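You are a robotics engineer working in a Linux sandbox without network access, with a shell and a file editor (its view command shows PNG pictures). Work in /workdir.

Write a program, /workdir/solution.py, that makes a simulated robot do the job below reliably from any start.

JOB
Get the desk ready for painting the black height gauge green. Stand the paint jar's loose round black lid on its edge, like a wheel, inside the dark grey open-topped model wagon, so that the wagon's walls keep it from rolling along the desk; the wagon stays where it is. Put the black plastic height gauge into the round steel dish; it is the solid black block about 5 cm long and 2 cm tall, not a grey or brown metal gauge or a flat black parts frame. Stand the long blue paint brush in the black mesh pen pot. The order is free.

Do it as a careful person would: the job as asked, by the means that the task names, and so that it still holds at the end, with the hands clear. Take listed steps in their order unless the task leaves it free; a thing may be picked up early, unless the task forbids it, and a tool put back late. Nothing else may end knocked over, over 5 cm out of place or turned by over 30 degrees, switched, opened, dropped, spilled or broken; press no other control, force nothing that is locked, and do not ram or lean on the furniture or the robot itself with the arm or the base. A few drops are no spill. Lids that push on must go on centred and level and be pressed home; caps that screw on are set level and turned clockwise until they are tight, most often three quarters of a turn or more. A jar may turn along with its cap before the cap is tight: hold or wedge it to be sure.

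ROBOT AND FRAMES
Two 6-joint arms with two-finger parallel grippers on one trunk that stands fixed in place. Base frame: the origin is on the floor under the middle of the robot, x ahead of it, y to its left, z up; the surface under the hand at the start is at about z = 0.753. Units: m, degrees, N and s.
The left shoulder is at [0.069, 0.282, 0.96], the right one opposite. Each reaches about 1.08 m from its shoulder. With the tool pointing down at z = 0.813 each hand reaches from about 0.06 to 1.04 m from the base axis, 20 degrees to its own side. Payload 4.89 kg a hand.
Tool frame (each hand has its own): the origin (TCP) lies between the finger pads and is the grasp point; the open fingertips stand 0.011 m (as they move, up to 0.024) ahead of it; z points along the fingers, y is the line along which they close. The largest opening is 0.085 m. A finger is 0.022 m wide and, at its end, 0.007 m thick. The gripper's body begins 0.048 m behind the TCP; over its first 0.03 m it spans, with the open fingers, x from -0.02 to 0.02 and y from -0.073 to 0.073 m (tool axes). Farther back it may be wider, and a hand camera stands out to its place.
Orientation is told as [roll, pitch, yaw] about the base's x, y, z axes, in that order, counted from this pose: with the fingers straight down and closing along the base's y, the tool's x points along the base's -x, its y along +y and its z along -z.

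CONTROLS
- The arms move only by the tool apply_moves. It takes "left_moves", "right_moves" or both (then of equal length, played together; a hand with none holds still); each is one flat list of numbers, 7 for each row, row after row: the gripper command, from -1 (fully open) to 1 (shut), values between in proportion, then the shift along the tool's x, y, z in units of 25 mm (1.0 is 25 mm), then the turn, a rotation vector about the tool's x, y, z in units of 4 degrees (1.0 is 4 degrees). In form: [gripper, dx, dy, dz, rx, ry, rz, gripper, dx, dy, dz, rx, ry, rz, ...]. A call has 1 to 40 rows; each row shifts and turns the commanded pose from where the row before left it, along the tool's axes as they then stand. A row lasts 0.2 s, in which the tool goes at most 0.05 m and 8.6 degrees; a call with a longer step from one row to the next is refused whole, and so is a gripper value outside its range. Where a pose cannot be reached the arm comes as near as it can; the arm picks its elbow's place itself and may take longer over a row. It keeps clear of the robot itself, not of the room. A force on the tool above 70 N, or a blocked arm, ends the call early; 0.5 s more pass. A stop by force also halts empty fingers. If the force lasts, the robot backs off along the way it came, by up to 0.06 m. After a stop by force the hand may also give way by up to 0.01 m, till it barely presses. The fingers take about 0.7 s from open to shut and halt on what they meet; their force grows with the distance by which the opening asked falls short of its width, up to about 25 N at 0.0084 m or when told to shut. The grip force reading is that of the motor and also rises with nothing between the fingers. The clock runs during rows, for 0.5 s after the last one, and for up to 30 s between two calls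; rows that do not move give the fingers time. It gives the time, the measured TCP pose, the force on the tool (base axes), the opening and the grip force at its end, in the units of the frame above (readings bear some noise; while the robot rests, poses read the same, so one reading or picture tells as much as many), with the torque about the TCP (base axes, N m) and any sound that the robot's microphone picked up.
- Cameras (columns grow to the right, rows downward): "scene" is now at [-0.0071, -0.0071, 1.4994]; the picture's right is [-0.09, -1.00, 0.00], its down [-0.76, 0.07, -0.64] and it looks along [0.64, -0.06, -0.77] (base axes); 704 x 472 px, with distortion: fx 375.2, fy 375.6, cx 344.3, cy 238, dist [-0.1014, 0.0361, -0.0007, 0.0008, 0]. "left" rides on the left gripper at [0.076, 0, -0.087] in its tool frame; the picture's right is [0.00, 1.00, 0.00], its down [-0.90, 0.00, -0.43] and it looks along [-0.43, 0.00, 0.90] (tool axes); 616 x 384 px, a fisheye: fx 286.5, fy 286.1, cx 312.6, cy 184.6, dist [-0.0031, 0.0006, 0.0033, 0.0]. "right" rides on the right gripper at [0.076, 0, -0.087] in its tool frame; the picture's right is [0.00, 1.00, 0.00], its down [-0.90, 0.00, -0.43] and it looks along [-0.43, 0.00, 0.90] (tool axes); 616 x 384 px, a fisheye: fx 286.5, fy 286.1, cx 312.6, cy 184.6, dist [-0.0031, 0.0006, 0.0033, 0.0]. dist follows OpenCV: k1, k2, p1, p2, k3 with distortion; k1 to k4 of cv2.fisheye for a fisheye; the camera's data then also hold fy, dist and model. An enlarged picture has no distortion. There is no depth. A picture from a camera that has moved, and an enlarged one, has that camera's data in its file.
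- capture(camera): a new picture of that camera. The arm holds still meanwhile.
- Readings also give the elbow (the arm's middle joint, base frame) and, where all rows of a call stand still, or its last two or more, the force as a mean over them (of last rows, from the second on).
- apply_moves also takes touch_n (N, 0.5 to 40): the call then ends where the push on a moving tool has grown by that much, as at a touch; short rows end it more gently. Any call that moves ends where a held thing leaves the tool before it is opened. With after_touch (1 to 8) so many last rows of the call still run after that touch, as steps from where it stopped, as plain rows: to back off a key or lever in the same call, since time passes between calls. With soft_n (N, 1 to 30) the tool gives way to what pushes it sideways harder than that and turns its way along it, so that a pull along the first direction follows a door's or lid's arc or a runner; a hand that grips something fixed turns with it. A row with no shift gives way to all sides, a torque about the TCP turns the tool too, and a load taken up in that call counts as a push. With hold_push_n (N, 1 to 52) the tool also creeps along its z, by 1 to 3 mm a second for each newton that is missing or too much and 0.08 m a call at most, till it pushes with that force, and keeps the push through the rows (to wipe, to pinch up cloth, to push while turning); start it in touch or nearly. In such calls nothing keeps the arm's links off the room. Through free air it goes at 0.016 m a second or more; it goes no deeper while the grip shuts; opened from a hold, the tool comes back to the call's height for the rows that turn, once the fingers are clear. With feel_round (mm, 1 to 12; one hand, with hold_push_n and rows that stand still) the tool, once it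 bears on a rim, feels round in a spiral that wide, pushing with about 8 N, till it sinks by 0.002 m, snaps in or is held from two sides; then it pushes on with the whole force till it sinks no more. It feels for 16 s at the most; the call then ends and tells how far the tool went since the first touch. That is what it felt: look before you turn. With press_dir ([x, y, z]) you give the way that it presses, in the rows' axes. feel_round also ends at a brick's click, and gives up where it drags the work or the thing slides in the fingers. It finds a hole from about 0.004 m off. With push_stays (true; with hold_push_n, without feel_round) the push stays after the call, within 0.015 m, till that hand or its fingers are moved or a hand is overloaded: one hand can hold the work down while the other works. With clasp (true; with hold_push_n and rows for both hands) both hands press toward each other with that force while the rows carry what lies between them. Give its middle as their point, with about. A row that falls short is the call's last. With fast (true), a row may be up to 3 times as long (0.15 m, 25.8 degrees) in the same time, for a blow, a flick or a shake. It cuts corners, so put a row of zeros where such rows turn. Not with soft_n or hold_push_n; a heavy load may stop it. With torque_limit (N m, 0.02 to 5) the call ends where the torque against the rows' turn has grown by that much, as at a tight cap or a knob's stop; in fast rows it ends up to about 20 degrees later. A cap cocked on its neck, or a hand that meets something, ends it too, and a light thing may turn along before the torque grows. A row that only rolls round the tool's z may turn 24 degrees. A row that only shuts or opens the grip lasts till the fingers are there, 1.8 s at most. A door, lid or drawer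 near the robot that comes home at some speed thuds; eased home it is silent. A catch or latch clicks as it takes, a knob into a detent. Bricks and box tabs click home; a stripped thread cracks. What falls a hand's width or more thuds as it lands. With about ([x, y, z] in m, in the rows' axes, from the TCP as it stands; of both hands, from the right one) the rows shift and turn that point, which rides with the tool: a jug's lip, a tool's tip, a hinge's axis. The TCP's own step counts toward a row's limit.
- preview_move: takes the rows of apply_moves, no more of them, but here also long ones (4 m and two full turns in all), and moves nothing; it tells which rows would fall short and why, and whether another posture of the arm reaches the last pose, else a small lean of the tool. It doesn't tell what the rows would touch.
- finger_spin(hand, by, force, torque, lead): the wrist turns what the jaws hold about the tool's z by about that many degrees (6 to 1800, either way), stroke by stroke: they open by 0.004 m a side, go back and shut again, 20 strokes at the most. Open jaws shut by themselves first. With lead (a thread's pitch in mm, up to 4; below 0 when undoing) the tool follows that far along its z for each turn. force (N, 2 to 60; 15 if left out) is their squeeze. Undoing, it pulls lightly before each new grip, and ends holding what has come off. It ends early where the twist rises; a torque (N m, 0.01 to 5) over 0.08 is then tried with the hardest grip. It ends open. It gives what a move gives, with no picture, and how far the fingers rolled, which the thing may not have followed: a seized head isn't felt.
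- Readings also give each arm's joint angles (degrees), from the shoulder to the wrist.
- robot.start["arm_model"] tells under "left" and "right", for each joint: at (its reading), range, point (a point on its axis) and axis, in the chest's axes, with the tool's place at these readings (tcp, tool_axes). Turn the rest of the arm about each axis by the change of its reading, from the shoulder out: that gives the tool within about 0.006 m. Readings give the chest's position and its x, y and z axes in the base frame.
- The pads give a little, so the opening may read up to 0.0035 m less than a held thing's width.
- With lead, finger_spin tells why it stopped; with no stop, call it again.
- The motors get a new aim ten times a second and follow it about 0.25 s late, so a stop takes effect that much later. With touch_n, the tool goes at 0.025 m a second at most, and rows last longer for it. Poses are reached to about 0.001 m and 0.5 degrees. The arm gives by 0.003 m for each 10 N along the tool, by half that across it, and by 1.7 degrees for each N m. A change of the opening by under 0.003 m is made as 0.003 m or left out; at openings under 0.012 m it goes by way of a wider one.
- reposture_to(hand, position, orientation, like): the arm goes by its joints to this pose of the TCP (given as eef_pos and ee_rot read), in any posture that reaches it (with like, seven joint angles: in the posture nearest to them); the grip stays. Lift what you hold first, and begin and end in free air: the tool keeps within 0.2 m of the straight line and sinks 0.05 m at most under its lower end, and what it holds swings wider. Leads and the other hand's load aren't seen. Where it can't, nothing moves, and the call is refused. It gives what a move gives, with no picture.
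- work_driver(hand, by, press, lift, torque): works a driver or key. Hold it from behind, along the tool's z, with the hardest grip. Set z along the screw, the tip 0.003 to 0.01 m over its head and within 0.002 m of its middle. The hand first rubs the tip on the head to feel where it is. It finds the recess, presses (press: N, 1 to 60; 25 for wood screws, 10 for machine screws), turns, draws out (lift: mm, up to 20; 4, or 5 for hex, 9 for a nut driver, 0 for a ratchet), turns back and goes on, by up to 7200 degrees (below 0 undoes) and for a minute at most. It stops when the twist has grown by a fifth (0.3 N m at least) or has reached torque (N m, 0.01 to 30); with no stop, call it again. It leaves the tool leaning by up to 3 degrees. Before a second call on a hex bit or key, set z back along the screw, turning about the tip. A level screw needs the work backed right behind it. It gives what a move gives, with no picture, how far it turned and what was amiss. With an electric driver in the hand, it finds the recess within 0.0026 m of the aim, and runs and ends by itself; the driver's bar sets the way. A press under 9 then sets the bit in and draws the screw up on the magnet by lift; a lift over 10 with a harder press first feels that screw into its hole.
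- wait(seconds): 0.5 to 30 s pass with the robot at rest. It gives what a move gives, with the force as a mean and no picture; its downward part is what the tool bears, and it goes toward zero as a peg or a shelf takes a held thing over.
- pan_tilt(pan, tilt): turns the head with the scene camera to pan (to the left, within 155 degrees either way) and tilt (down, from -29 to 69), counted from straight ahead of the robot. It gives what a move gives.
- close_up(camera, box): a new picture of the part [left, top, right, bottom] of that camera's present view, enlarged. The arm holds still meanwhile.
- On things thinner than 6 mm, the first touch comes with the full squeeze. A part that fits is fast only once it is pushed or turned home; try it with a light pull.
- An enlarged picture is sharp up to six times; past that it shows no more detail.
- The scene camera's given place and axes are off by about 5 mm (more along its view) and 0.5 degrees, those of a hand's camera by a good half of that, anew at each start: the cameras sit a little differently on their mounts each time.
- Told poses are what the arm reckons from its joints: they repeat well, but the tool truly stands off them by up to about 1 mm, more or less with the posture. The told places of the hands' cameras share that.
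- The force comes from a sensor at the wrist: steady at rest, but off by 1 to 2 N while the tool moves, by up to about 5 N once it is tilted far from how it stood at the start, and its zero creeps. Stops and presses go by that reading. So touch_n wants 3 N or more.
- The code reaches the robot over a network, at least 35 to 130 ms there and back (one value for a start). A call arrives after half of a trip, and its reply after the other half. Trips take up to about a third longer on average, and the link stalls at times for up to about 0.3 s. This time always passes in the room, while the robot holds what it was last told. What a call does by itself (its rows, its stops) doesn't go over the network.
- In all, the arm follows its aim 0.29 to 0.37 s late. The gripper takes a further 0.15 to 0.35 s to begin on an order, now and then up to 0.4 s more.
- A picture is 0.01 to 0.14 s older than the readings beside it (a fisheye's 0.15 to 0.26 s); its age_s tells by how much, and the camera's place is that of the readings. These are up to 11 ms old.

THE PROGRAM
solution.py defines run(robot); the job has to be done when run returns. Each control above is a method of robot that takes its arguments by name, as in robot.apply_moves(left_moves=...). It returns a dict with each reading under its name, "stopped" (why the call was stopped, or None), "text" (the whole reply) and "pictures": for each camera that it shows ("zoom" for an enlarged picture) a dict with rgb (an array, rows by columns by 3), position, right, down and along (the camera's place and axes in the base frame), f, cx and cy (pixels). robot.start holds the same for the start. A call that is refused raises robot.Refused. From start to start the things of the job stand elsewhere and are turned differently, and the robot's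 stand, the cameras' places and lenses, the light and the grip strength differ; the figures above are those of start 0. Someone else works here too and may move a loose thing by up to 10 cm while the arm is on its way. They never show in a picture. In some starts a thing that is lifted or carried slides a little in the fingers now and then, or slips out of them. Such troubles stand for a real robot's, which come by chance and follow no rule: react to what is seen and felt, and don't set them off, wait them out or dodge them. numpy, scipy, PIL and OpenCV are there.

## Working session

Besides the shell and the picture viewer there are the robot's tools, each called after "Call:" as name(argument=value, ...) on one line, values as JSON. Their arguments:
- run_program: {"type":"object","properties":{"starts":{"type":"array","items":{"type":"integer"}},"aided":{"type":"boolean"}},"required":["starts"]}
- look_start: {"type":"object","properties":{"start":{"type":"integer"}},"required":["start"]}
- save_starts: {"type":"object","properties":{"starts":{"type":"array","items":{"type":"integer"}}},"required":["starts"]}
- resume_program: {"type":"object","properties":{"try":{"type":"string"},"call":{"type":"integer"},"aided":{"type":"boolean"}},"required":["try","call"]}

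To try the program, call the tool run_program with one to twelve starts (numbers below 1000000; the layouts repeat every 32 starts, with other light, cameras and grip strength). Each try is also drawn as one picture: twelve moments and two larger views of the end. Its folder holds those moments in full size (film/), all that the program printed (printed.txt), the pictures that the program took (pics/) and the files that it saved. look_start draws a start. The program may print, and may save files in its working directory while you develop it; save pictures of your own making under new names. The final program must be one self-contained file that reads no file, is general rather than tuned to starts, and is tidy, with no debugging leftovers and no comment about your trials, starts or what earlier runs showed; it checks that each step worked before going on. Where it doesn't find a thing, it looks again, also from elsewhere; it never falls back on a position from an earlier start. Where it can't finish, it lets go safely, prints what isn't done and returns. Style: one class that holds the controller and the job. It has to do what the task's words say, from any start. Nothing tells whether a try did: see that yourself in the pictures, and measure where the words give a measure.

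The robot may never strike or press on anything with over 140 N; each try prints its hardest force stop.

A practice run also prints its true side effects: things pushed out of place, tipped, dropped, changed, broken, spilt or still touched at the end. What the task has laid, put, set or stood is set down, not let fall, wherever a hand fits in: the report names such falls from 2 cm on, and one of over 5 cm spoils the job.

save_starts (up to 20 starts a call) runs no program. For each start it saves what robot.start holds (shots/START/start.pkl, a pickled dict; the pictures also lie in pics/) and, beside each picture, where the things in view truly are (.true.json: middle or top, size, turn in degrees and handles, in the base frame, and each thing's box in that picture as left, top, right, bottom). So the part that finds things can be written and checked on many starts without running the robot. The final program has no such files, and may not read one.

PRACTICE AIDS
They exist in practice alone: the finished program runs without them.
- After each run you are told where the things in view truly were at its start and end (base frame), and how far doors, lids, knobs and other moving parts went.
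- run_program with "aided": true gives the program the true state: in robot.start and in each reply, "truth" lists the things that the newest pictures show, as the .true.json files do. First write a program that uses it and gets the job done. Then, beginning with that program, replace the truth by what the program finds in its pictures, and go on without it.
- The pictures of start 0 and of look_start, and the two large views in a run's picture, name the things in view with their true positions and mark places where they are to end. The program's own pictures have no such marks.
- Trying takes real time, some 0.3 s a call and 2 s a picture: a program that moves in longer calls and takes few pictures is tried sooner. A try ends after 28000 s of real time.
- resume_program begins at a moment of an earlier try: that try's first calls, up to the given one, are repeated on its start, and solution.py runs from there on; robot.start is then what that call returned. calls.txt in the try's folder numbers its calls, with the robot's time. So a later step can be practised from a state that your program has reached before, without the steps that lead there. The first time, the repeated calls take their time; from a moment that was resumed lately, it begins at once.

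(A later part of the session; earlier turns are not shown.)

```bash
cd /workdir && ls && wc -l src/* && cat build.sh && cat src/a_head.py src/b_motion.py
```

```text
__pycache__
build.sh
dev
pics
runs
shots
solution.py
src
src_007
src_012
start0
view
  173 src/a_head.py
  295 src/b_motion.py
   73 src/c_calib.py
  194 src/d_find.py
  193 src/e_look.py
  379 src/f_job.py
 1307 total
#!/bin/bash
cd /workdir; cat src/*.py $1 > solution.py; python3 -m py_compile solution.py && wc solution.py
"""Gets the desk ready for painting: lid into the wagon, gauge into the dish, brush into the pot.

The head camera surveys the desk and the hand cameras measure each thing just before it is
touched. Lengths are in metres and angles in radians, in the base frame unless noted.
A pose is a pair of the TCP's place and the matrix whose columns are the tool's axes.
A thing's place is its x, y and yaw. A ball is its x, y, z and radius.
"""
import itertools
from collections import namedtuple

import cv2
import numpy as np
from scipy import ndimage, optimize
from scipy.spatial.transform import Rotation

HANDS = ("left", "right")
SIDE = {"left": 1.0, "right": -1.0}
OTHER = {"left": "right", "right": "left"}
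UP = np.array([0.0, 0.0, 1.0])
FINGERS_DOWN = np.diag([-1.0, 1.0, -1.0])
WIDEST, FINGER_WIDTH = 0.085, 0.022
HAND_CAMERA = np.array([0.076, 0.0, -0.087])

DESK = 0.750
MAT = DESK + 0.003
CLUTTER = DESK + 0.060
WORK_MIDDLE, WORK_REACH = np.array([0.62, 0.0, DESK]), np.array([0.33, 0.64])

LID_RADIUS, LID_THICKNESS = 0.016, 0.011
WAGON_LENGTH, WAGON_WIDTH, WAGON_FLOOR, WAGON_TOP = 0.084, 0.030, DESK + 0.015, DESK + 0.029
GAUGE_LENGTH, GAUGE_WIDTH, GAUGE_HEIGHT = 0.037, 0.014, 0.020
DISH_RADIUS, DISH_FLOOR_RADIUS, DISH_FLOOR, DISH_TOP = 0.0745, 0.062, DESK + 0.014, DESK + 0.042
POT_RADIUS, POT_FLOOR, POT_TOP = 0.039, DESK + 0.007, DESK + 0.098
JAR_TOP = DESK + 0.040
BRUSH_LENGTH, BRUSH_HANDLE, BRUSH_RADIUS = 0.225, 0.166, 0.0045

# A thing shows its feature at height z and looks the same after a turn by its period (0: any turn).
# It stands on its floor, within its length, width and height. A match that scores under least is
# not that thing. The wheel is the lid when it stands on its edge.
Kind = namedtuple("Kind", "feature z period floor length width height least")
KINDS = {"wagon": Kind("solid", DESK + 0.020, np.pi, DESK, 0.104, 0.038, WAGON_TOP - DESK, 0.7),
         "pot": Kind("solid", POT_FLOOR, 0, DESK, 0.082, 0.082, POT_TOP - DESK, 0.55),
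         "dish": Kind(None, DISH_FLOOR, 0, DESK, 0.152, 0.152, DISH_TOP - DESK, 0.7),
         "jar": Kind("green", JAR_TOP - 0.006, 0, DESK, 0.036, 0.036, JAR_TOP - DESK, 0.64),
         "lid": Kind("grey", DESK + LID_THICKNESS, 0, DESK, 0.034, 0.034, LID_THICKNESS, 0.72),
         "wheel": Kind("grey", DESK + LID_RADIUS, np.pi, DESK, 0.034, 0.014, 2 * LID_RADIUS, 0.7),
         "brush": Kind("blue", DESK + BRUSH_RADIUS, 2 * np.pi, DESK, BRUSH_LENGTH, 0.01, 0.01, 0.6),
         "gauge": Kind("solid", MAT + 0.01, np.pi, MAT, 0.048, 0.022, GAUGE_HEIGHT, 0.65)}
SMALL = ("lid", "wheel", "gauge")
HOMES = {"lid": "wagon", "gauge": "dish", "brush": "pot"}
ATTEMPTS = 6

# The brush's slope, and the height of its handle's end and its distance from the pot's axis:
# carried level, turned up beside the pot, over the pot and standing in it.
BRUSH_STAGES = (0.0, DESK + 0.06, 0.07), (1.2, POT_TOP + 0.02, 0.06), (1.33, POT_TOP + 0.022, 0.0), (1.33, POT_FLOOR, 0.0)

# The openings between which the fingers hold each thing properly.
GRIPS = {"lid": (0.027, 0.036), "wheel": (0.006, 0.016), "gauge": (0.006, 0.026), "brush": (0.002, 0.014)}

# What a hand holds, with balls that cover it in the tool's frame.
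Load = namedtuple("Load", "name balls")


def ramp(values, low, high):
    """0 at low, 1 at high and level beyond them."""
    return np.clip((values - low) / (high - low), 0, 1)


def turn(vector):
    """The rotation matrix of a rotation vector."""
    return cv2.Rodrigues(np.asarray(vector, float))[0]


def turn_between(first, second):
    """The rotation vector that takes the first axes to the second, in the first axes."""
    return Rotation.from_matrix(first.T @ second).as_rotvec()


def wrap(angle, period=2 * np.pi):
    return (angle + period / 2) % period - period / 2


def heading(yaw, slope=0.0):
    return np.array([np.cos(yaw) * np.cos(slope), np.sin(yaw) * np.cos(slope), np.sin(slope)])


def at(place, z):
    return np.array([place[0], place[1], z])


def apart(first, second):
    """The distance between two places on the desk."""
    return float(np.hypot(first[0] - second[0], first[1] - second[1]))


def shifted(pose, shift):
    return pose[0] + shift, pose[1]


def alike(first, second, distance, angle):
    """Whether two poses differ by no more than that."""
    return np.linalg.norm(first[0] - second[0]) < distance and np.linalg.norm(turn_between(first[1], second[1])) < angle


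def aside(first, second):
    """About how far a hand moves sideways from one pose to the other."""
    return apart(first[0], second[0]) + 0.1 * np.linalg.norm(turn_between(first[1], second[1]))


def tool_axes(yaw, lean=(0.0, 0.0, 0.0)):
    """The fingers down, turned by yaw and then tilted by the level rotation vector lean."""
    return turn(lean) @ turn(yaw * UP) @ FINGERS_DOWN


def yaw_and_lean(axes):
    hinge = np.cross(-UP, axes[:, 2])
    sine = np.linalg.norm(hinge)
    lean = hinge * np.arctan2(sine, -axes[2, 2]) / max(sine, 1e-9)
    upright = turn(-lean) @ axes @ FINGERS_DOWN
    return np.arctan2(upright[1, 0], upright[0, 0]), lean


def fingertip(opening):
    """How far the fingertips stand ahead of the TCP; they swing forward as they shut."""
    return 0.0572 * np.sqrt(1 - (opening / 0.1143 - 0.094) ** 2) - 0.0327


def touching(point, axes, opening):
    """The pose in which the fingertips, at that opening, just touch a level surface at a point."""
    return point - fingertip(opening) * axes[:, 2] + FINGER_WIDTH / 2 * abs(axes[2, 0]) * UP, axes


def project(view, points):
    """The pixels of points in a picture without distortion."""
    local = (np.asarray(points) - view["position"]) @ view["axes"]
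    return view["f"] * local[..., :2] / np.maximum(local[..., 2:], 1e-3) + view["centre"]


def cast(view, pixels, z):
    """The points at height z that these pixels show."""
    flat = (np.asarray(pixels, float) - view["centre"]) / view["f"]
    rays = np.concatenate([flat, np.ones_like(flat[..., :1])], -1) @ view["axes"].T
    return view["position"] + rays * (z - view["position"][2]) / rays[..., 2:]


def reframed(view, origin, axes=np.eye(3)):
    """The same view, told in the frame with that origin and those axes."""
    return {**view, "position": (view["position"] - origin) @ axes, "axes": axes.T @ view["axes"]}


def circle(centre, radius, count=48):
    angles = np.arange(count) * 2 * np.pi / count
    return np.asarray(centre) + radius * np.stack([np.cos(angles), np.sin(angles), 0 * angles], 1)


def hoop(centre, radius, thickness):
    """Balls in a level circle."""
    return np.column_stack([circle(centre, radius, 64), np.full(64, thickness)])


def lattice(centre, reach, step, z):
    """Evenly spaced points at height z, within reach of a centre along x and y."""
    spans = [middle + step * np.arange(-int(span / step), int(span / step) + 1)
             for middle, span in zip(centre, np.broadcast_to(reach, 2))]
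    return np.stack(np.meshgrid(*spans, [z]), -1).reshape(-1, 3)


def beads(first, last, radius):
    """Balls in a row that cover a rod."""
    count = 1 + int(np.ceil(np.linalg.norm(np.subtract(last, first)) / max(radius, 0.008)))
    return np.column_stack([np.linspace(first, last, count), np.full(count, radius)])


class DeskJob:
    """The controller of the two arms and the three cameras, and the job that they do."""

    def __init__(self, robot):
        self.robot = robot
        self.state = robot.start
        self.opening = {hand: WIDEST for hand in HANDS}
        self.load = {hand: None for hand in HANDS}
        self.mount_error = {camera: np.zeros(6) for camera in HANDS + ("scene",)}
        self.head_view = robot.start["pictures"]["scene"]
        self.places = {}
        self.covers = {}
        self.slopes = dict.fromkeys(KINDS, 0.0)
        self.front = WORK_MIDDLE[0] - WORK_REACH[0]
        self.misses = {name: [] for name in KINDS}
        self.tries = dict.fromkeys(HOMES, 0)
        self.stowed = set()
        self.tiles = {}

    # ---------------------------------------------------------------- the arms' geometry

    def pose(self, hand):
        angles = Rotation.from_euler("xyz", self.state[hand + "_ee_rot"], degrees=True)
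        return np.array(self.state[hand + "_eef_pos"]), angles.as_matrix() @ FINGERS_DOWN

    def joints(self, hand):
        return np.radians(self.state[hand + "_joint angles"])

    def chain(self, hand, joints):
        """The tool's pose at these joint angles, and a point and the axis of each joint."""
        model = self.robot.start["arm_model"][hand]
        axes = np.array(self.robot.start["chest axes"]).T
        shift = np.array(self.robot.start["chest position"])
        points, hinges = [], []
        for point, axis, angle in zip(model["point"], model["axis"], joints - np.radians(model["at"])):
            points.append(axes @ point + shift)
            hinges.append(axes @ axis)
            swing = turn(hinges[-1] * angle)
            axes, shift = swing @ axes, swing @ (shift - points[-1]) + points[-1]
        pose = axes @ model["tcp"] + shift, axes @ np.array(model["tool_axes"]).T
        return pose, np.array(points), np.array(hinges)

    def follow(self, hand, joints, pose):
        """The joint angles next to the given ones that reach a pose, or None."""
        limits = np.radians(self.robot.start["arm_model"][hand]["range"])
        moving = limits[:, 1] > limits[:, 0]
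        solved = joints.copy()
        for _ in range(10):
            (place, axes), points, hinges = self.chain(hand, solved)
            error = np.concatenate([pose[0] - place, 0.3 * axes @ turn_between(axes, pose[1])])
            if np.linalg.norm(error) < 1e-3:
                room = np.minimum(solved - limits[:, 0], limits[:, 1] - solved)[moving]
                smooth = np.abs(solved - joints).max() < 0.6
                return solved if smooth and room.min() > 0.05 and abs(np.sin(solved[5])) > 0.25 else None
            jacobian = np.vstack([np.cross(hinges, place - points).T, 0.3 * hinges.T])
            solved += jacobian.T @ np.linalg.solve(jacobian @ jacobian.T + 1e-5 * np.eye(6), error)
        return None

    @staticmethod
    def hand_balls(pose, opening, load=None):
        """Balls (x, y, z, radius) that cover the fingers with their load, and the rest of the hand."""
        tip, half = fingertip(opening), opening / 2
        knuckle = np.array([0, half + 0.026, tip - 0.051, 0.015])
        corner = np.array([0, 0.056 + 0.07 * opening, -0.064 - 0.28 * opening, 0.015])
        finger = np.array([[x, half + 0.0035, tip - back, 0.0045] for x in (-0.007, 0.007) for back in (0.0045, 0.018)]
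                          + [[0, half + 0.011, tip - 0.03, 0.012], knuckle, (knuckle + corner) / 2, corner])
        fingers = np.vstack([finger, finger * [1, -1, 1, 1]] + ([load.balls] if load else []))
        body = np.array([[0, 0, -0.078, 0.034], [0, 0, -0.11, 0.04], [0, 0, -0.15, 0.042], [0, 0, -0.19, 0.046],
                         [0, 0, -0.245, 0.064], [0.05, 0, -0.125, 0.025], [0.08, 0, -0.102, 0.028]])
        return [np.column_stack([pose[0] + part[:, :3] @ pose[1].T, part[:, 3]]) for part in (fingers, body)]

    def arm_balls(self, hand, joints):
        """Balls that cover the forearm and the wrist."""
        (place, axes), points, _ = self.chain(hand, joints)
        elbow, first, second, third = points[3], points[4], points[5], place - 0.242 * axes[:, 2]
        forearm = [[*(elbow + share * (first - elbow)), 0.058] for share in np.linspace(0, 0.85, 7)]
        return np.array(forearm + [[*first, 0.064], [*(first + second) / 2, 0.05], [*second, 0.064],
                                   [*(second + third) / 2, 0.05]])

    def whole_arm(self, hand, loaded=True):
        parts = self.hand_balls(self.pose(hand), self.state[hand + "_opening"], self.load[hand] if loaded else None)
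        return np.vstack(parts + [self.arm_balls(hand, self.joints(hand))])

    def posts(self, ignore=()):
        """Upright cylinders (x, y, top, radius) that cover the things found so far."""
        posts = [post for name, cover in self.covers.items() if name not in ignore for post in cover]
        return np.array(posts).reshape(-1, 4)

    @staticmethod
    def gap(fingers, body, posts, others=None):
        """The least clearance of these balls; the body also keeps above the desk's low clutter."""
        balls = np.vstack([fingers, body])
        gaps = [(body[:, 2] - body[:, 3]).min() - CLUTTER + 0.01]
        if len(posts):
            beside = np.linalg.norm(balls[:, None, :2] - posts[:, :2], axis=2) - posts[:, 3]
            above = balls[:, None, 2] - posts[:, 2]
            gaps.append((np.hypot(np.maximum(beside, 0), np.maximum(above, 0)) - balls[:, 3:]).min())
        if others is not None:
            between = np.linalg.norm(balls[:, None, :3] - others[:, :3], axis=2)
            gaps.append((between - balls[:, 3:] - others[:, 3]).min())
        return min(gaps)

    # ---------------------------------------------------------------- paths

    @staticmethod
    def path(start, goal, step, long_way=False, about=np.zeros(3)):
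        """Poses, one a row, that ease from start to goal; the tool point about goes straight."""
        (yaw, lean), (last_yaw, last_lean) = yaw_and_lean(start[1]), yaw_and_lean(goal[1])
        twist = wrap(last_yaw - yaw)
        if long_way:
            twist -= np.copysign(2 * np.pi, twist)
        first, last = start[0] + start[1] @ about, goal[0] + goal[1] @ about
        angle = np.hypot(twist, 1.15 * np.linalg.norm(last_lean - lean))
        length = np.linalg.norm(last - first) + angle * np.linalg.norm(about)
        count = int(np.ceil(max(length / step, angle / np.radians(7.0), 1e-6)))
        count += count > 1 and step > 0.004
        speeds = np.ones(count)
        if step > 0.004:
            speeds[[0, -1]] = 0.5
        poses = []
        for share in np.cumsum(speeds) / speeds.sum():
            axes = tool_axes(yaw + share * twist, lean + share * (last_lean - lean))
            poses.append((first + share * (last - first) - axes @ about, axes))
        return poses

    def trace(self, hand, joints, poses):
        """The joint angles along these poses, or None where the arm cannot follow."""
        track = []
        for pose in poses:
            joints = self.follow(hand, joints, pose)
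            if joints is None:
                return None
            track.append(joints)
        return track

    def route(self, hand, waypoints, step, start=None, about=np.zeros(3)):
        """Poses and joint angles through the waypoints, turning the way that the wrist allows."""
        pose, joints = start or (self.pose(hand), self.joints(hand))
        poses, track = [], []
        for waypoint in waypoints:
            for long_way in (False, True):
                leg = self.path(pose, waypoint, step, long_way, about)
                angles = self.trace(hand, joints, leg)
                if angles is not None:
                    break
            else:
                return None
            poses, track, pose, joints = poses + leg, track + angles, waypoint, angles[-1]
        return poses, track

    def route_gaps(self, hand, route, opening, load, ignore=()):
        """The clearance at each pose of a route, from the things and from the other arm."""
        posts, others = self.posts(ignore), self.whole_arm(OTHER[hand])
        gaps = []
        for pose, joints in zip(*route):
            fingers, body = self.hand_balls(pose, opening, load)
            gaps.append(self.gap(fingers, np.vstack([body, self.arm_balls(hand, joints)]), posts, others))
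        return np.array(gaps)

    def clear_route(self, hand, goal, ignore=(), about=np.zeros(3)):
        """The lowest route to a pose that keeps clear of everything, or None.
        Only straight above its two ends may it be as tight as they are."""
        place, axes = start = self.pose(hand)
        opening, load = self.opening[hand], self.load[hand]
        here = self.route_gaps(hand, ([start], [self.joints(hand)]), opening, load, ignore)[0]
        first, last = (place + axes @ about)[2], (goal[0] + goal[1] @ about)[2]
        options = [[goal]] + [[shifted(start, (z - first) * UP), shifted(goal, (z - last) * UP), goal]
                              for z in max(first, last) + np.array([0.0, 0.015, 0.03, 0.06, 0.1, 0.15, 0.22])]
        for waypoints in options:
            route = self.route(hand, waypoints, 0.025 if load else 0.045, about=about)
            if route is None:
                continue
            gaps = self.route_gaps(hand, route, opening, load, ignore)
            needed = [min(0.015, here - 0.002 + 0.3 * aside(pose, start), gaps[-1] - 0.002 + 0.3 * aside(pose, goal))
                      for pose in route[0]]
            if gaps[-1] > 0.003 and (gaps > needed).all() and self.reaches(hand, route[0]):
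                return route
        return None

    def reaches(self, hand, poses):
        """Whether the robot itself says that the arm can follow these poses."""
        poses = poses[::-1][::int(np.ceil(len(poses) / 40))][::-1]
        return f"{hand} hand would fall short" not in self.robot.preview_move(**{hand + "_moves": self.rows(hand, poses)})

    # ---------------------------------------------------------------- moving

    def command(self, hand):
        return float(np.clip(1 - 2 * self.opening[hand] / WIDEST, -1, 1))

    def rows(self, hand, poses):
        rows, (place, axes) = [], self.pose(hand)
        for next_place, next_axes in poses:
            shift = axes.T @ (next_place - place) / 0.025
            rows += [self.command(hand), *shift.tolist(), *(np.degrees(turn_between(axes, next_axes)) / 4).tolist()]
            place, axes = next_place, next_axes
        return rows

    def play(self, hand, poses, **options):
        """Runs the poses and returns why the robot stopped early, or None."""
        self.tiles.clear()
        for first in range(0, max(len(poses) - 1, 1), 39):
            self.state = self.robot.apply_moves(**{hand + "_moves": self.rows(hand, poses[first:first + 40])}, **options)
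            if self.state["stopped"]:
                return self.state["stopped"]
        return None

    def drive(self, hand, poses, **options):
        """Runs the poses to their end, lets the arm settle and checks that it arrived."""
        stopped = self.play(hand, poses + poses[-1:] * 2, **options)
        if stopped:
            raise RuntimeError(f"the {hand} hand stopped: {stopped}")
        if not alike(self.pose(hand), poses[-1], 0.006, 0.05):
            raise RuntimeError(f"the {hand} hand fell short of its pose")

    def move(self, hand, goal, step=0.012, **options):
        self.drive(hand, self.path(self.pose(hand), goal, step), **options)

    def travel(self, hand, *goals, ignore=(), about=np.zeros(3)):
        """Goes by a clear route to the first of these poses that has one."""
        for goal in goals:
            route = self.clear_route(hand, goal, ignore, about)
            if route is not None:
                self.drive(hand, route[0])
                return goal
        raise RuntimeError(f"the {hand} hand has no clear way")

    def feel(self, hand, goal, slack, step=0.001):
        """Goes slowly toward a pose until it touches something, and tells how far short it stopped.
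        A touch more than slack short of the pose counts only if it comes twice at the same place."""
        short = np.inf
        while True:
            stopped = self.play(hand, self.path(self.pose(hand), goal, step), touch_n=3.0)
            before, short = short, np.linalg.norm(self.pose(hand)[0] - goal[0])
            if not stopped or short < slack or before - short < 0.002:
                return short

    def grip(self, hand, opening):
        """Drives the fingers to an opening and returns the one that they reached."""
        if opening != self.opening[hand]:
            self.opening[hand] = opening
            self.play(hand, [self.pose(hand)])
        return self.state[hand + "_opening"]

    def park(self, hand):
        """Raises a hand out of the head camera's view and out of the other hand's way."""
        goal = np.array([0.42, 0.40 * SIDE[hand], 1.2]), FINGERS_DOWN
        if np.linalg.norm(self.pose(hand)[0] - goal[0]) > 0.02:
            self.travel(hand, goal)

    # ---------------------------------------------------------------- cameras

    def placed(self, picture, error):
        """A picture's camera, moved by the error of its mount (a shift and a turn in its own axes)."""
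        axes = np.column_stack([picture["right"], picture["down"], picture["along"]])
        return {"position": picture["position"] + axes @ error[:3], "axes": axes @ turn(error[3:]),
                "f": picture["f"], "centre": np.array([picture["cx"], picture["cy"]]), "rgb": picture["rgb"]}

    def live_pixels(self, camera, points):
        """Where points lie in a camera's present, distorted view, and the size of that view."""
        lens = self.robot.start["pictures"][camera]
        if camera == "scene":
            view = self.placed(self.head_view, np.zeros(6))
            local = (points - view["position"]) @ view["axes"]
        else:
            place, axes = self.pose(camera)
            local = ((points - place) @ axes - HAND_CAMERA) @ np.array([[0, -0.903, -0.43], [1, 0, 0], [0, -0.43, 0.903]])
        off_axis = np.maximum(np.linalg.norm(local[:, :2], axis=1, keepdims=True), 1e-9)
        angle = np.minimum(np.arctan2(off_axis, local[:, 2:]), 1.0)
        radius = angle if lens.get("model") == "fisheye" else np.tan(angle)
        radius = radius * (1 + lens["dist"][0] * radius ** 2 + lens["dist"][1] * radius ** 4)
        return lens["f"] * radius * local[:, :2] / off_axis + [lens["cx"], lens["cy"]], lens["rgb"].shape[1::-1]

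    def picture(self, camera, points):
        """An enlarged picture, as the robot gives it, of the part of the view that holds these points."""
        pixels, size = self.live_pixels(camera, np.asarray(points))
        low = np.clip(pixels.min(0), 0, np.array(size) - 40)
        high = np.clip(pixels.max(0), low + 40, size)
        box = [int(value) for value in (*low, *high)]
        return self.robot.close_up(camera=camera, box=box)["pictures"]["zoom"]

    def view(self, camera, points):
        """An enlarged view of these points, with its maps of features."""
        view = self.placed(self.picture(camera, points), self.mount_error[camera])
        arms = np.vstack([self.whole_arm(hand, loaded=False) for hand in HANDS])
        return self.masked({**view, "maps": self.features(view, np.mean(points, 0))}, arms)

    def aim_head(self, point):
        """Turns the head to a point unless that is near the middle of its view already."""
        ray = point - self.head_view["position"]
        if ray @ self.head_view["along"] < np.cos(0.12) * np.linalg.norm(ray):
            pan, tilt = np.degrees([np.arctan2(ray[1], ray[0]), np.arctan2(-ray[2], np.hypot(*ray[:2]))])
            self.robot.pan_tilt(pan=float(pan), tilt=float(min(tilt, 68)))
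            self.state = self.robot.wait(seconds=0.5)
            self.head_view = self.robot.capture(camera="scene")["pictures"]["scene"]
```

```bash
cd /workdir && cat src/c_calib.py src/d_find.py
```

```text
    @staticmethod
    def overhead(view, centre, reach, z, scale):
        """A view as seen from straight above on the plane z: the picture, what of it is valid,
        and the place of its first pixel. Its columns run along x and its rows along y."""
        size = np.ceil(2 * np.broadcast_to(reach, 2) / scale).astype(int)
        origin = at(np.asarray(centre)[:2] - (size - 1) * scale / 2, z)
        plane = np.column_stack([[scale, 0, 0], [0, scale, 0], origin - view["position"]])
        lens = np.array([[view["f"], 0, view["centre"][0]], [0, view["f"], view["centre"][1]], [0, 0, 1]])
        mapping, flags = lens @ view["axes"].T @ plane, cv2.INTER_LINEAR | cv2.WARP_INVERSE_MAP
        shrink = view["f"] * scale / np.linalg.norm(at(centre, z) - view["position"])
        rgb = cv2.GaussianBlur(view["rgb"].astype(np.float32), (0, 0), max(0.4 * shrink, 0.5))
        picture = cv2.warpPerspective(rgb, mapping, tuple(size), flags=flags, borderMode=cv2.BORDER_REPLICATE)
        valid = cv2.warpPerspective(np.ones(rgb.shape[:2], np.float32), mapping, tuple(size), flags=flags) > 0.99
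        return picture, valid, origin

    def matches(self, first, second, spot):
        """Pixels at which two views show the same bits of the mat round a spot."""
        scale, half, search = 0.0005, 20, 84
        grains = []
        for view in (first, second):
            picture, valid, origin = self.overhead(view, spot, 0.13, MAT, scale)
            grey = np.log(picture.mean(2) + 10)
            grain = cv2.GaussianBlur(grey, (0, 0), 1.2) - cv2.GaussianBlur(grey, (0, 0), 5)
            grains.append((np.clip(grain, -0.06, 0.06), valid))
        (grain, valid), (other, other_valid) = grains
        pairs, wide = [], half + search
        for row, column in itertools.product(range(wide, len(grain) - wide, 26), repeat=2):
            patch = np.s_[row - half:row + half + 1, column - half:column + half + 1]
            if not (valid[patch].all() and other_valid[patch].all()):
                continue
            around = other[row - wide:row + wide + 1, column - wide:column + wide + 1]
            score = cv2.matchTemplate(around, grain[patch], cv2.TM_CCOEFF_NORMED)
            _, best, _, (x, y) = cv2.minMaxLoc(score)
            if best > 0.6 and 0 < x < 2 * search and 0 < y < 2 * search:
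                fine = [(c - a) / (2 * (2 * b - a - c) + 1e-9) for a, b, c in (score[y, x - 1:x + 2], score[y - 1:y + 2, x])]
                pairs.append([[column, row, 0], [column + x - search + fine[0], row + y - search + fine[1], 0]])
        points = origin + scale * np.array(pairs).reshape(-1, 2, 3)
        return project(first, points[:, 0]), project(second, points[:, 1])

    def solve_mounts(self, shots, spot):
        """Sets the errors of the cameras' mounts so that all their pictures of the mat agree."""
        cameras = list(self.mount_error)
        spread = np.array([[0.003] * 3 + [0.005] * 3] * 2 + [[0.005] * 3 + [0.009] * 3])
        told = [self.placed(picture, np.zeros(6)) for _, picture in shots]
        pairs = [(a, b, *self.matches(told[a], told[b], spot)) for a, b in itertools.combinations(range(len(told)), 2)]
        pairs = [pair for pair in pairs if len(pair[2]) >= 8]

        def gaps(errors):
            errors = errors.reshape(3, 6) * spread
            views = [self.placed(picture, errors[cameras.index(camera)]) for camera, picture in shots]
            return np.vstack([cast(views[a], here, MAT) - cast(views[b], there, MAT) for a, b, here, there in pairs])

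        errors = np.zeros(18)
        for tolerance in (0.008, 0.003, 0.001):
            weights = 60 / np.hypot(1, np.linalg.norm(gaps(errors), axis=1, keepdims=True) / tolerance)
            errors = optimize.least_squares(lambda trial: np.append(gaps(trial)[:, :2] * weights, trial / 3), errors).x
        self.mount_error = dict(zip(cameras, errors.reshape(3, 6) * spread))

    def calibrate(self):
        """Shows the barest part of the mat to all three cameras, to learn how they sit on their mounts."""
        view, step = self.tile(WORK_MIDDLE, 0.28), 0.005
        grid = lattice(WORK_MIDDLE, 0.3, step, MAT)
        bare = (self.sample(view, "warm", grid) < 0.12) & (self.sample(view, "solid", grid) < 0.5)
        room = step * ndimage.distance_transform_edt(np.pad(bare.reshape(int(np.sqrt(len(grid))), -1), 1))[1:-1, 1:-1].ravel()
        spot = grid[np.argmax(np.minimum(room, 0.07) - 0.1 * np.abs(grid - WORK_MIDDLE).sum(1))]
        shots = [("scene", self.picture("scene", circle(spot, 0.12)))]
        for hand in HANDS:
            for yaw, height in ((-1.2, 0.12), (0.0, 0.2), (1.2, 0.12)):
                self.travel(hand, *[(spot + (height + more) * UP, tool_axes(yaw)) for more in (0, 0.05)])
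                shots.append((hand, self.picture(hand, circle(spot, 0.09))))
            self.park(hand)
        self.solve_mounts(shots, spot)

    # ---------------------------------------------------------------- finding things

    @staticmethod
    def masked(view, balls):
        """A view whose maps are blank where these balls are in the way."""
        offsets, radii = balls[:, :3] - view["position"], balls[:, 3] + 0.002
        height, width = view["rgb"].shape[:2]
        pixels = np.stack(np.meshgrid(np.arange(2, width, 4), np.arange(2, height, 4)), -1)
        rays = np.dstack([(pixels - view["centre"]) / view["f"], np.ones(pixels.shape[:2])]) @ view["axes"].T
        rays /= np.linalg.norm(rays, axis=2, keepdims=True)
        tangent = (offsets ** 2).sum(1) - radii ** 2
        outside = tangent > 0.02 ** 2
        covered = (rays @ offsets[outside].T > np.sqrt(tangent[outside])).any(2).astype(np.uint8)
        covered = cv2.resize(cv2.dilate(covered, np.ones((3, 3))), (width, height), interpolation=cv2.INTER_NEAREST)
        covered[[0, -1]] = covered[:, [0, -1]] = 1
        return {**view, "maps": {name: np.where(covered, np.nan, values) for name, values in view["maps"].items()}}

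    @staticmethod
    def features(view, spot):
        """Maps of how black, grey, solid, blue, green, warm and light each pixel is, for things near a spot."""
        pixel = (spot - view["position"]) @ view["axes"][:, 2] / view["f"]

        def disc(diameter):
            return cv2.getStructuringElement(cv2.MORPH_ELLIPSE, (2 * int(diameter / pixel / 2) + 1,) * 2)

        rgb = cv2.GaussianBlur(view["rgb"].astype(np.float32), (0, 0), max(0.0003 / pixel, 0.6))
        red, green, blue = rgb.transpose(2, 0, 1)
        light = np.log(rgb.mean(2) + 15)
        coarse = ndimage.median_filter(cv2.resize(red, None, fx=pixel / 0.004, fy=pixel / 0.004, interpolation=cv2.INTER_AREA), 5)
        ground = np.minimum(ndimage.grey_closing(coarse, 27), ndimage.percentile_filter(coarse, 75, 35, mode="mirror"))
        shade = red / (cv2.resize(ground, red.shape[::-1]) + 1)
        warm = (red - blue) / (red + blue + 10)
        greenness = ramp((green - np.maximum(red, blue)) / (green + 15), 0.12, 0.27)
        neutral = ramp(warm, 0.3, 0.18) * (1 - greenness)
        black = ramp(shade, 0.75, 0.48) * neutral
        sharp = ramp(cv2.morphologyEx(light, cv2.MORPH_BLACKHAT, disc(0.005)), 0.2, 0.45)
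        solid = cv2.morphologyEx(np.maximum(ramp(shade, 0.6, 0.38), sharp) * neutral, cv2.MORPH_CLOSE, disc(0.009))
        slim = ramp(cv2.morphologyEx(-warm, cv2.MORPH_TOPHAT, disc(0.016)), 0.08, 0.25) * ramp(warm, 0.03, -0.12)
        patch = ndimage.grey_closing(cv2.medianBlur(warm, 5), int(0.045 / pixel)) - warm
        grey = np.maximum(black, ramp(patch, 0.08, 0.17) * neutral * ramp(shade, 1.25, 1.0))
        return {"black": black, "grey": grey, "solid": solid, "blue": slim * (1 - greenness), "green": greenness,
                "warm": warm, "light": light}

    @staticmethod
    def sample(view, feature, points):
        """A feature at points in space; not a number where they are out of sight."""
        values = view["maps"][feature]
        pixels = (project(view, points) + 0.5).astype(np.int32)
        return values[np.clip(pixels[..., 1], 0, len(values) - 1), np.clip(pixels[..., 0], 0, values.shape[1] - 1)]

    @staticmethod
    def average(values):
        """The mean over the last axis, marked down where less than two thirds are in sight."""
        return np.nansum(values, -1) / np.maximum(np.isfinite(values).sum(-1), values.shape[-1] * 2 / 3)

    @staticmethod
    def spread(places, points, shifted=True):
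        """Points given in a thing's own axes, for each of its places (x, y, yaw)."""
        x, y, yaw = places.T[:, :, None].astype(np.float32) * np.array([shifted, shifted, 1])[:, None, None]
        along, across, up = np.asarray(points, np.float32).T
        return np.stack([x + np.cos(yaw) * along - np.sin(yaw) * across,
                         y + np.sin(yaw) * along + np.cos(yaw) * across, up + 0 * x], -1)

    @staticmethod
    def outline(length, width=None):
        """Points round a rectangle, or round a circle of that diameter, and their outward normals."""
        if width is None:
            normals = circle(np.zeros(3), 1.0, 32)
            return normals * length / 2, normals
        sides = [[(t * length, s * width / 2, 0), (0, s, 0)] for s in (-1, 1) for t in np.linspace(-0.43, 0.43, 10)]
        ends = [[(s * length / 2, t * width, 0), (s, 0, 0)] for s in (-1, 1) for t in np.linspace(-0.33, 0.33, 5)]
        return np.array(sides + ends).transpose(1, 0, 2)

    def block_score(self, view, feature, places, outline, foot, top, blur):
        """How well an upright block with that outline is filled with a feature and stands free of it."""
        edge, normals = self.spread(places, outline[0]), self.spread(places, outline[1], False)
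        edge[..., 2] = np.where(((view["position"] - edge) * normals).sum(-1) > 0, foot, top)
        core = self.sample(view, feature, self.spread(places, outline[0][::2] * 0.45 + (foot + top) / 2 * UP))
        inside, outside, farther = (self.sample(view, feature, edge + normals * d) for d in (-blur, blur, 0.008))
        return self.average(0.6 * (inside - outside) - 0.8 * farther) + 0.4 * self.average(core)

    def contrast(self, view, points, others):
        """How much these points differ from the others in light and colour."""
        light, warm = (np.abs(self.sample(view, feature, points) - self.sample(view, feature, others))
                       for feature in ("light", "warm"))
        return self.average(np.minimum(light / 0.4 + warm / 0.2, 1))

    def lid_score(self, view, places, blur):
        return self.block_score(view, "grey", places, self.outline(2 * LID_RADIUS), DESK + LID_THICKNESS, DESK + LID_THICKNESS, blur)

    def rims(self, view, places, blur):
        """The lid on its edge shows the upper halves of both its rims, with a smooth band between them."""
        spokes = circle(np.zeros(3), 1.0, 28)[1:14, [0, 2, 1]]
        tangents = self.spread(places, np.cross(spokes, [0, 1, 0]), False)

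        def rim(side):
            arc = self.spread(places, LID_RADIUS * spokes + [0, side * LID_THICKNESS / 2, DESK + LID_RADIUS])
            across = np.cross(tangents, arc - view["position"])
            across *= min(blur, 0.0025) / np.linalg.norm(across, axis=-1, keepdims=True)
            return self.contrast(view, arc + across, arc - across)
        return np.minimum(rim(-1), rim(1)) - 0.8 * rim(0)

    def wheel_score(self, view, places, blur):
        block = self.block_score(view, "grey", places, self.outline(2 * LID_RADIUS - 0.004, LID_THICKNESS), DESK + 0.006, DESK + 0.026, max(blur, 0.003))
        return 0.5 * block + 0.6 * self.rims(view, places, blur)

    def gauge_score(self, view, places, blur):
        """The gauge is black, unlike the metal ones. It is a block by itself, unlike the heaps of parts
        and unlike the grip of a tool, which goes on in a gaudy colour."""
        outline = self.outline(GAUGE_LENGTH, GAUGE_WIDTH)
        block = self.block_score(view, "solid", places, outline, MAT + 0.002, MAT + 0.017, max(blur, 0.003))
        black = self.sample(view, "black", self.spread(places, lattice((0, 0), (0.015, 0.006), 0.003, MAT + 0.01)))
        ring = self.spread(places, circle((MAT + 0.006) * UP, 0.042, 40) * [1, 0.8, 1])
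        around = 0.8 * self.sample(view, "solid", ring) + 2 * ramp(self.sample(view, "warm", ring), 0.52, 0.62)
        return 0.7 * block + 0.3 * self.average(black) - self.average(around)

    def jar_score(self, view, places, blur):
        return self.block_score(view, "green", places, self.outline(0.024), JAR_TOP - 0.015, JAR_TOP, max(blur, 0.003))

    def wagon_score(self, view, places, blur):
        body = self.outline(WAGON_LENGTH + 0.002, WAGON_WIDTH + 0.002)
        score = self.block_score(view, "solid", places, body, DESK + 0.008, WAGON_TOP, max(blur, 0.004))
        edge, normals = self.outline(WAGON_LENGTH - 0.002, WAGON_WIDTH - 0.002)
        walls, inside = (self.sample(view, "light", self.spread(places, edge + normals * d + WAGON_TOP * UP))
                         for d in (0.0007, -max(blur, 0.0007)))
        return 0.6 * score + 0.4 * self.average(np.clip((walls - inside) / 0.6, -1, 1))

    def ring(self, view, feature, places, radius, z):
        return self.sample(view, feature, self.spread(places, circle(z * UP, radius, 40)))

    def pot_score(self, view, places, blur):
        rim, outside, inside = (self.ring(view, "black", places, POT_RADIUS + d, POT_TOP) for d in (0, 0.003 + blur, -0.003 - blur))
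        floor, beside = (self.ring(view, "black", places, share * POT_RADIUS, POT_FLOOR) for share in (0.6, 1.3))
        return 0.7 * self.average(rim - (outside + inside) / 2) + 0.5 * self.average(floor - beside)

    def dish_score(self, view, places, blur):
        def line(radius, z):
            lights = [self.ring(view, "light", places, radius + d * max(blur, 0.001), z) for d in (-1, 0, 1)]
            return self.average(np.minimum(np.ptp(lights, axis=0) / 0.25, 1))
        outside, inside = (self.ring(view, "warm", places, DISH_RADIUS + d * (blur + 0.001), DISH_TOP) for d in (1, -1))
        steel = self.average(np.clip((outside - inside) / 0.08, -1, 1))
        return 0.6 * steel + 0.3 * line(DISH_RADIUS, DISH_TOP) + 0.3 * line(DISH_FLOOR_RADIUS, DISH_FLOOR) - 0.3 * line(0.045, DISH_FLOOR)

    def brush_score(self, view, places, blur):
        """The handle is a blue line of a known length that thickens toward the ferrule."""
        def points(along, across):
            line = np.outer(along - BRUSH_LENGTH / 2, heading(0.0, self.slopes["brush"]))
            return self.spread(places, np.vstack([line + [0, side, DESK + BRUSH_RADIUS] for side in across]))

        def blue(along, across):
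            return self.average(self.sample(view, "blue", points(along, across)))

        def rod(along):
            return self.contrast(view, points(along, (0, 0)), points(along, (-0.008, 0.008)))
        handle = np.linspace(0.005, BRUSH_HANDLE - 0.005, 16)
        near, across = (-0.001, 0, 0.001), np.linspace(-0.006, 0.006, 13)
        line = blue(handle, [0]) - blue(handle, (-0.009, 0.009))
        thin, thick = blue(handle[:4], across), blue(handle[-5:-1], across)
        taper = np.clip(4 * (thick - thin) / (thick + thin + 0.05), -1, 1)
        ends = sum(blue(end - way * blur * np.array([1, 3]), near) - blue(end + way * blur * np.array([1, 3]), near)
                   for end, way in ((0, -1), (BRUSH_HANDLE, 1)))
        beyond = np.linspace(0.006, 0.024, 3)
        return 0.5 * line + 0.2 * taper + 0.11 * ends + 0.1 * (rod(BRUSH_HANDLE + beyond) - rod(-beyond))

    def handle_score(self, view, ends, ways):
        """How well the brush's blue handle runs from these ends in space along these ways, and no farther."""
        def blue(lengths):
            return self.average(self.sample(view, "blue", ends[..., None, :] + ways[..., None, :] * lengths[:, None]))
        near = np.array([0.001, 0.003, 0.005])
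        return (0.7 * blue(np.linspace(0.004, BRUSH_HANDLE - 0.004, 24)) + 0.3 * (blue(near) - blue(-near))
                - 0.15 * blue(BRUSH_HANDLE + 0.002 + near))

    def search(self, view, name, centre, reach):
        """The best places (score, x, y, yaw) of a thing within reach of a centre, the best first."""
        feature, z, period, _, length = KINDS[name][:5]
        score, step = getattr(self, name + "_score"), 0.004
        grid = lattice(centre, reach, step, z)
        grid = grid[self.sample(view, feature, grid) > 0.4 if feature else ~(self.sample(view, "warm", grid) > 0.25)]
        yaws = np.arange(0, period, 2.5 * step / length) if period else np.zeros(1)
        places = np.column_stack([np.repeat(grid[:, :2], len(yaws), 0), np.tile(yaws, len(grid))])
        scores = np.concatenate([[]] + [score(view, places[i:i + 5000], step) for i in range(0, len(places), 5000)])
        offsets = np.array(list(itertools.product(range(-2, 3), range(-2, 3), range(-2, 3) if period else [0])))
        found = []
        while len(found) < 6 and len(scores):
            place = places[scores.argmax()]
            rest = np.linalg.norm(places[:, :2] - place[:2], axis=1) > 0.015
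            places, scores = places[rest], scores[rest]
            for fine in (0.002, 0.002, 0.001, 0.001, 0.0004):
                trials = place + offsets * fine * [1, 1, 1.5 / length]
                values = score(view, trials, 1.6 * fine)
                place = trials[values >= values.max() - 0.005].mean(0)
            found.append((float(score(view, place[None], 0.002)[0]), *place))
        return sorted(found, reverse=True)
```

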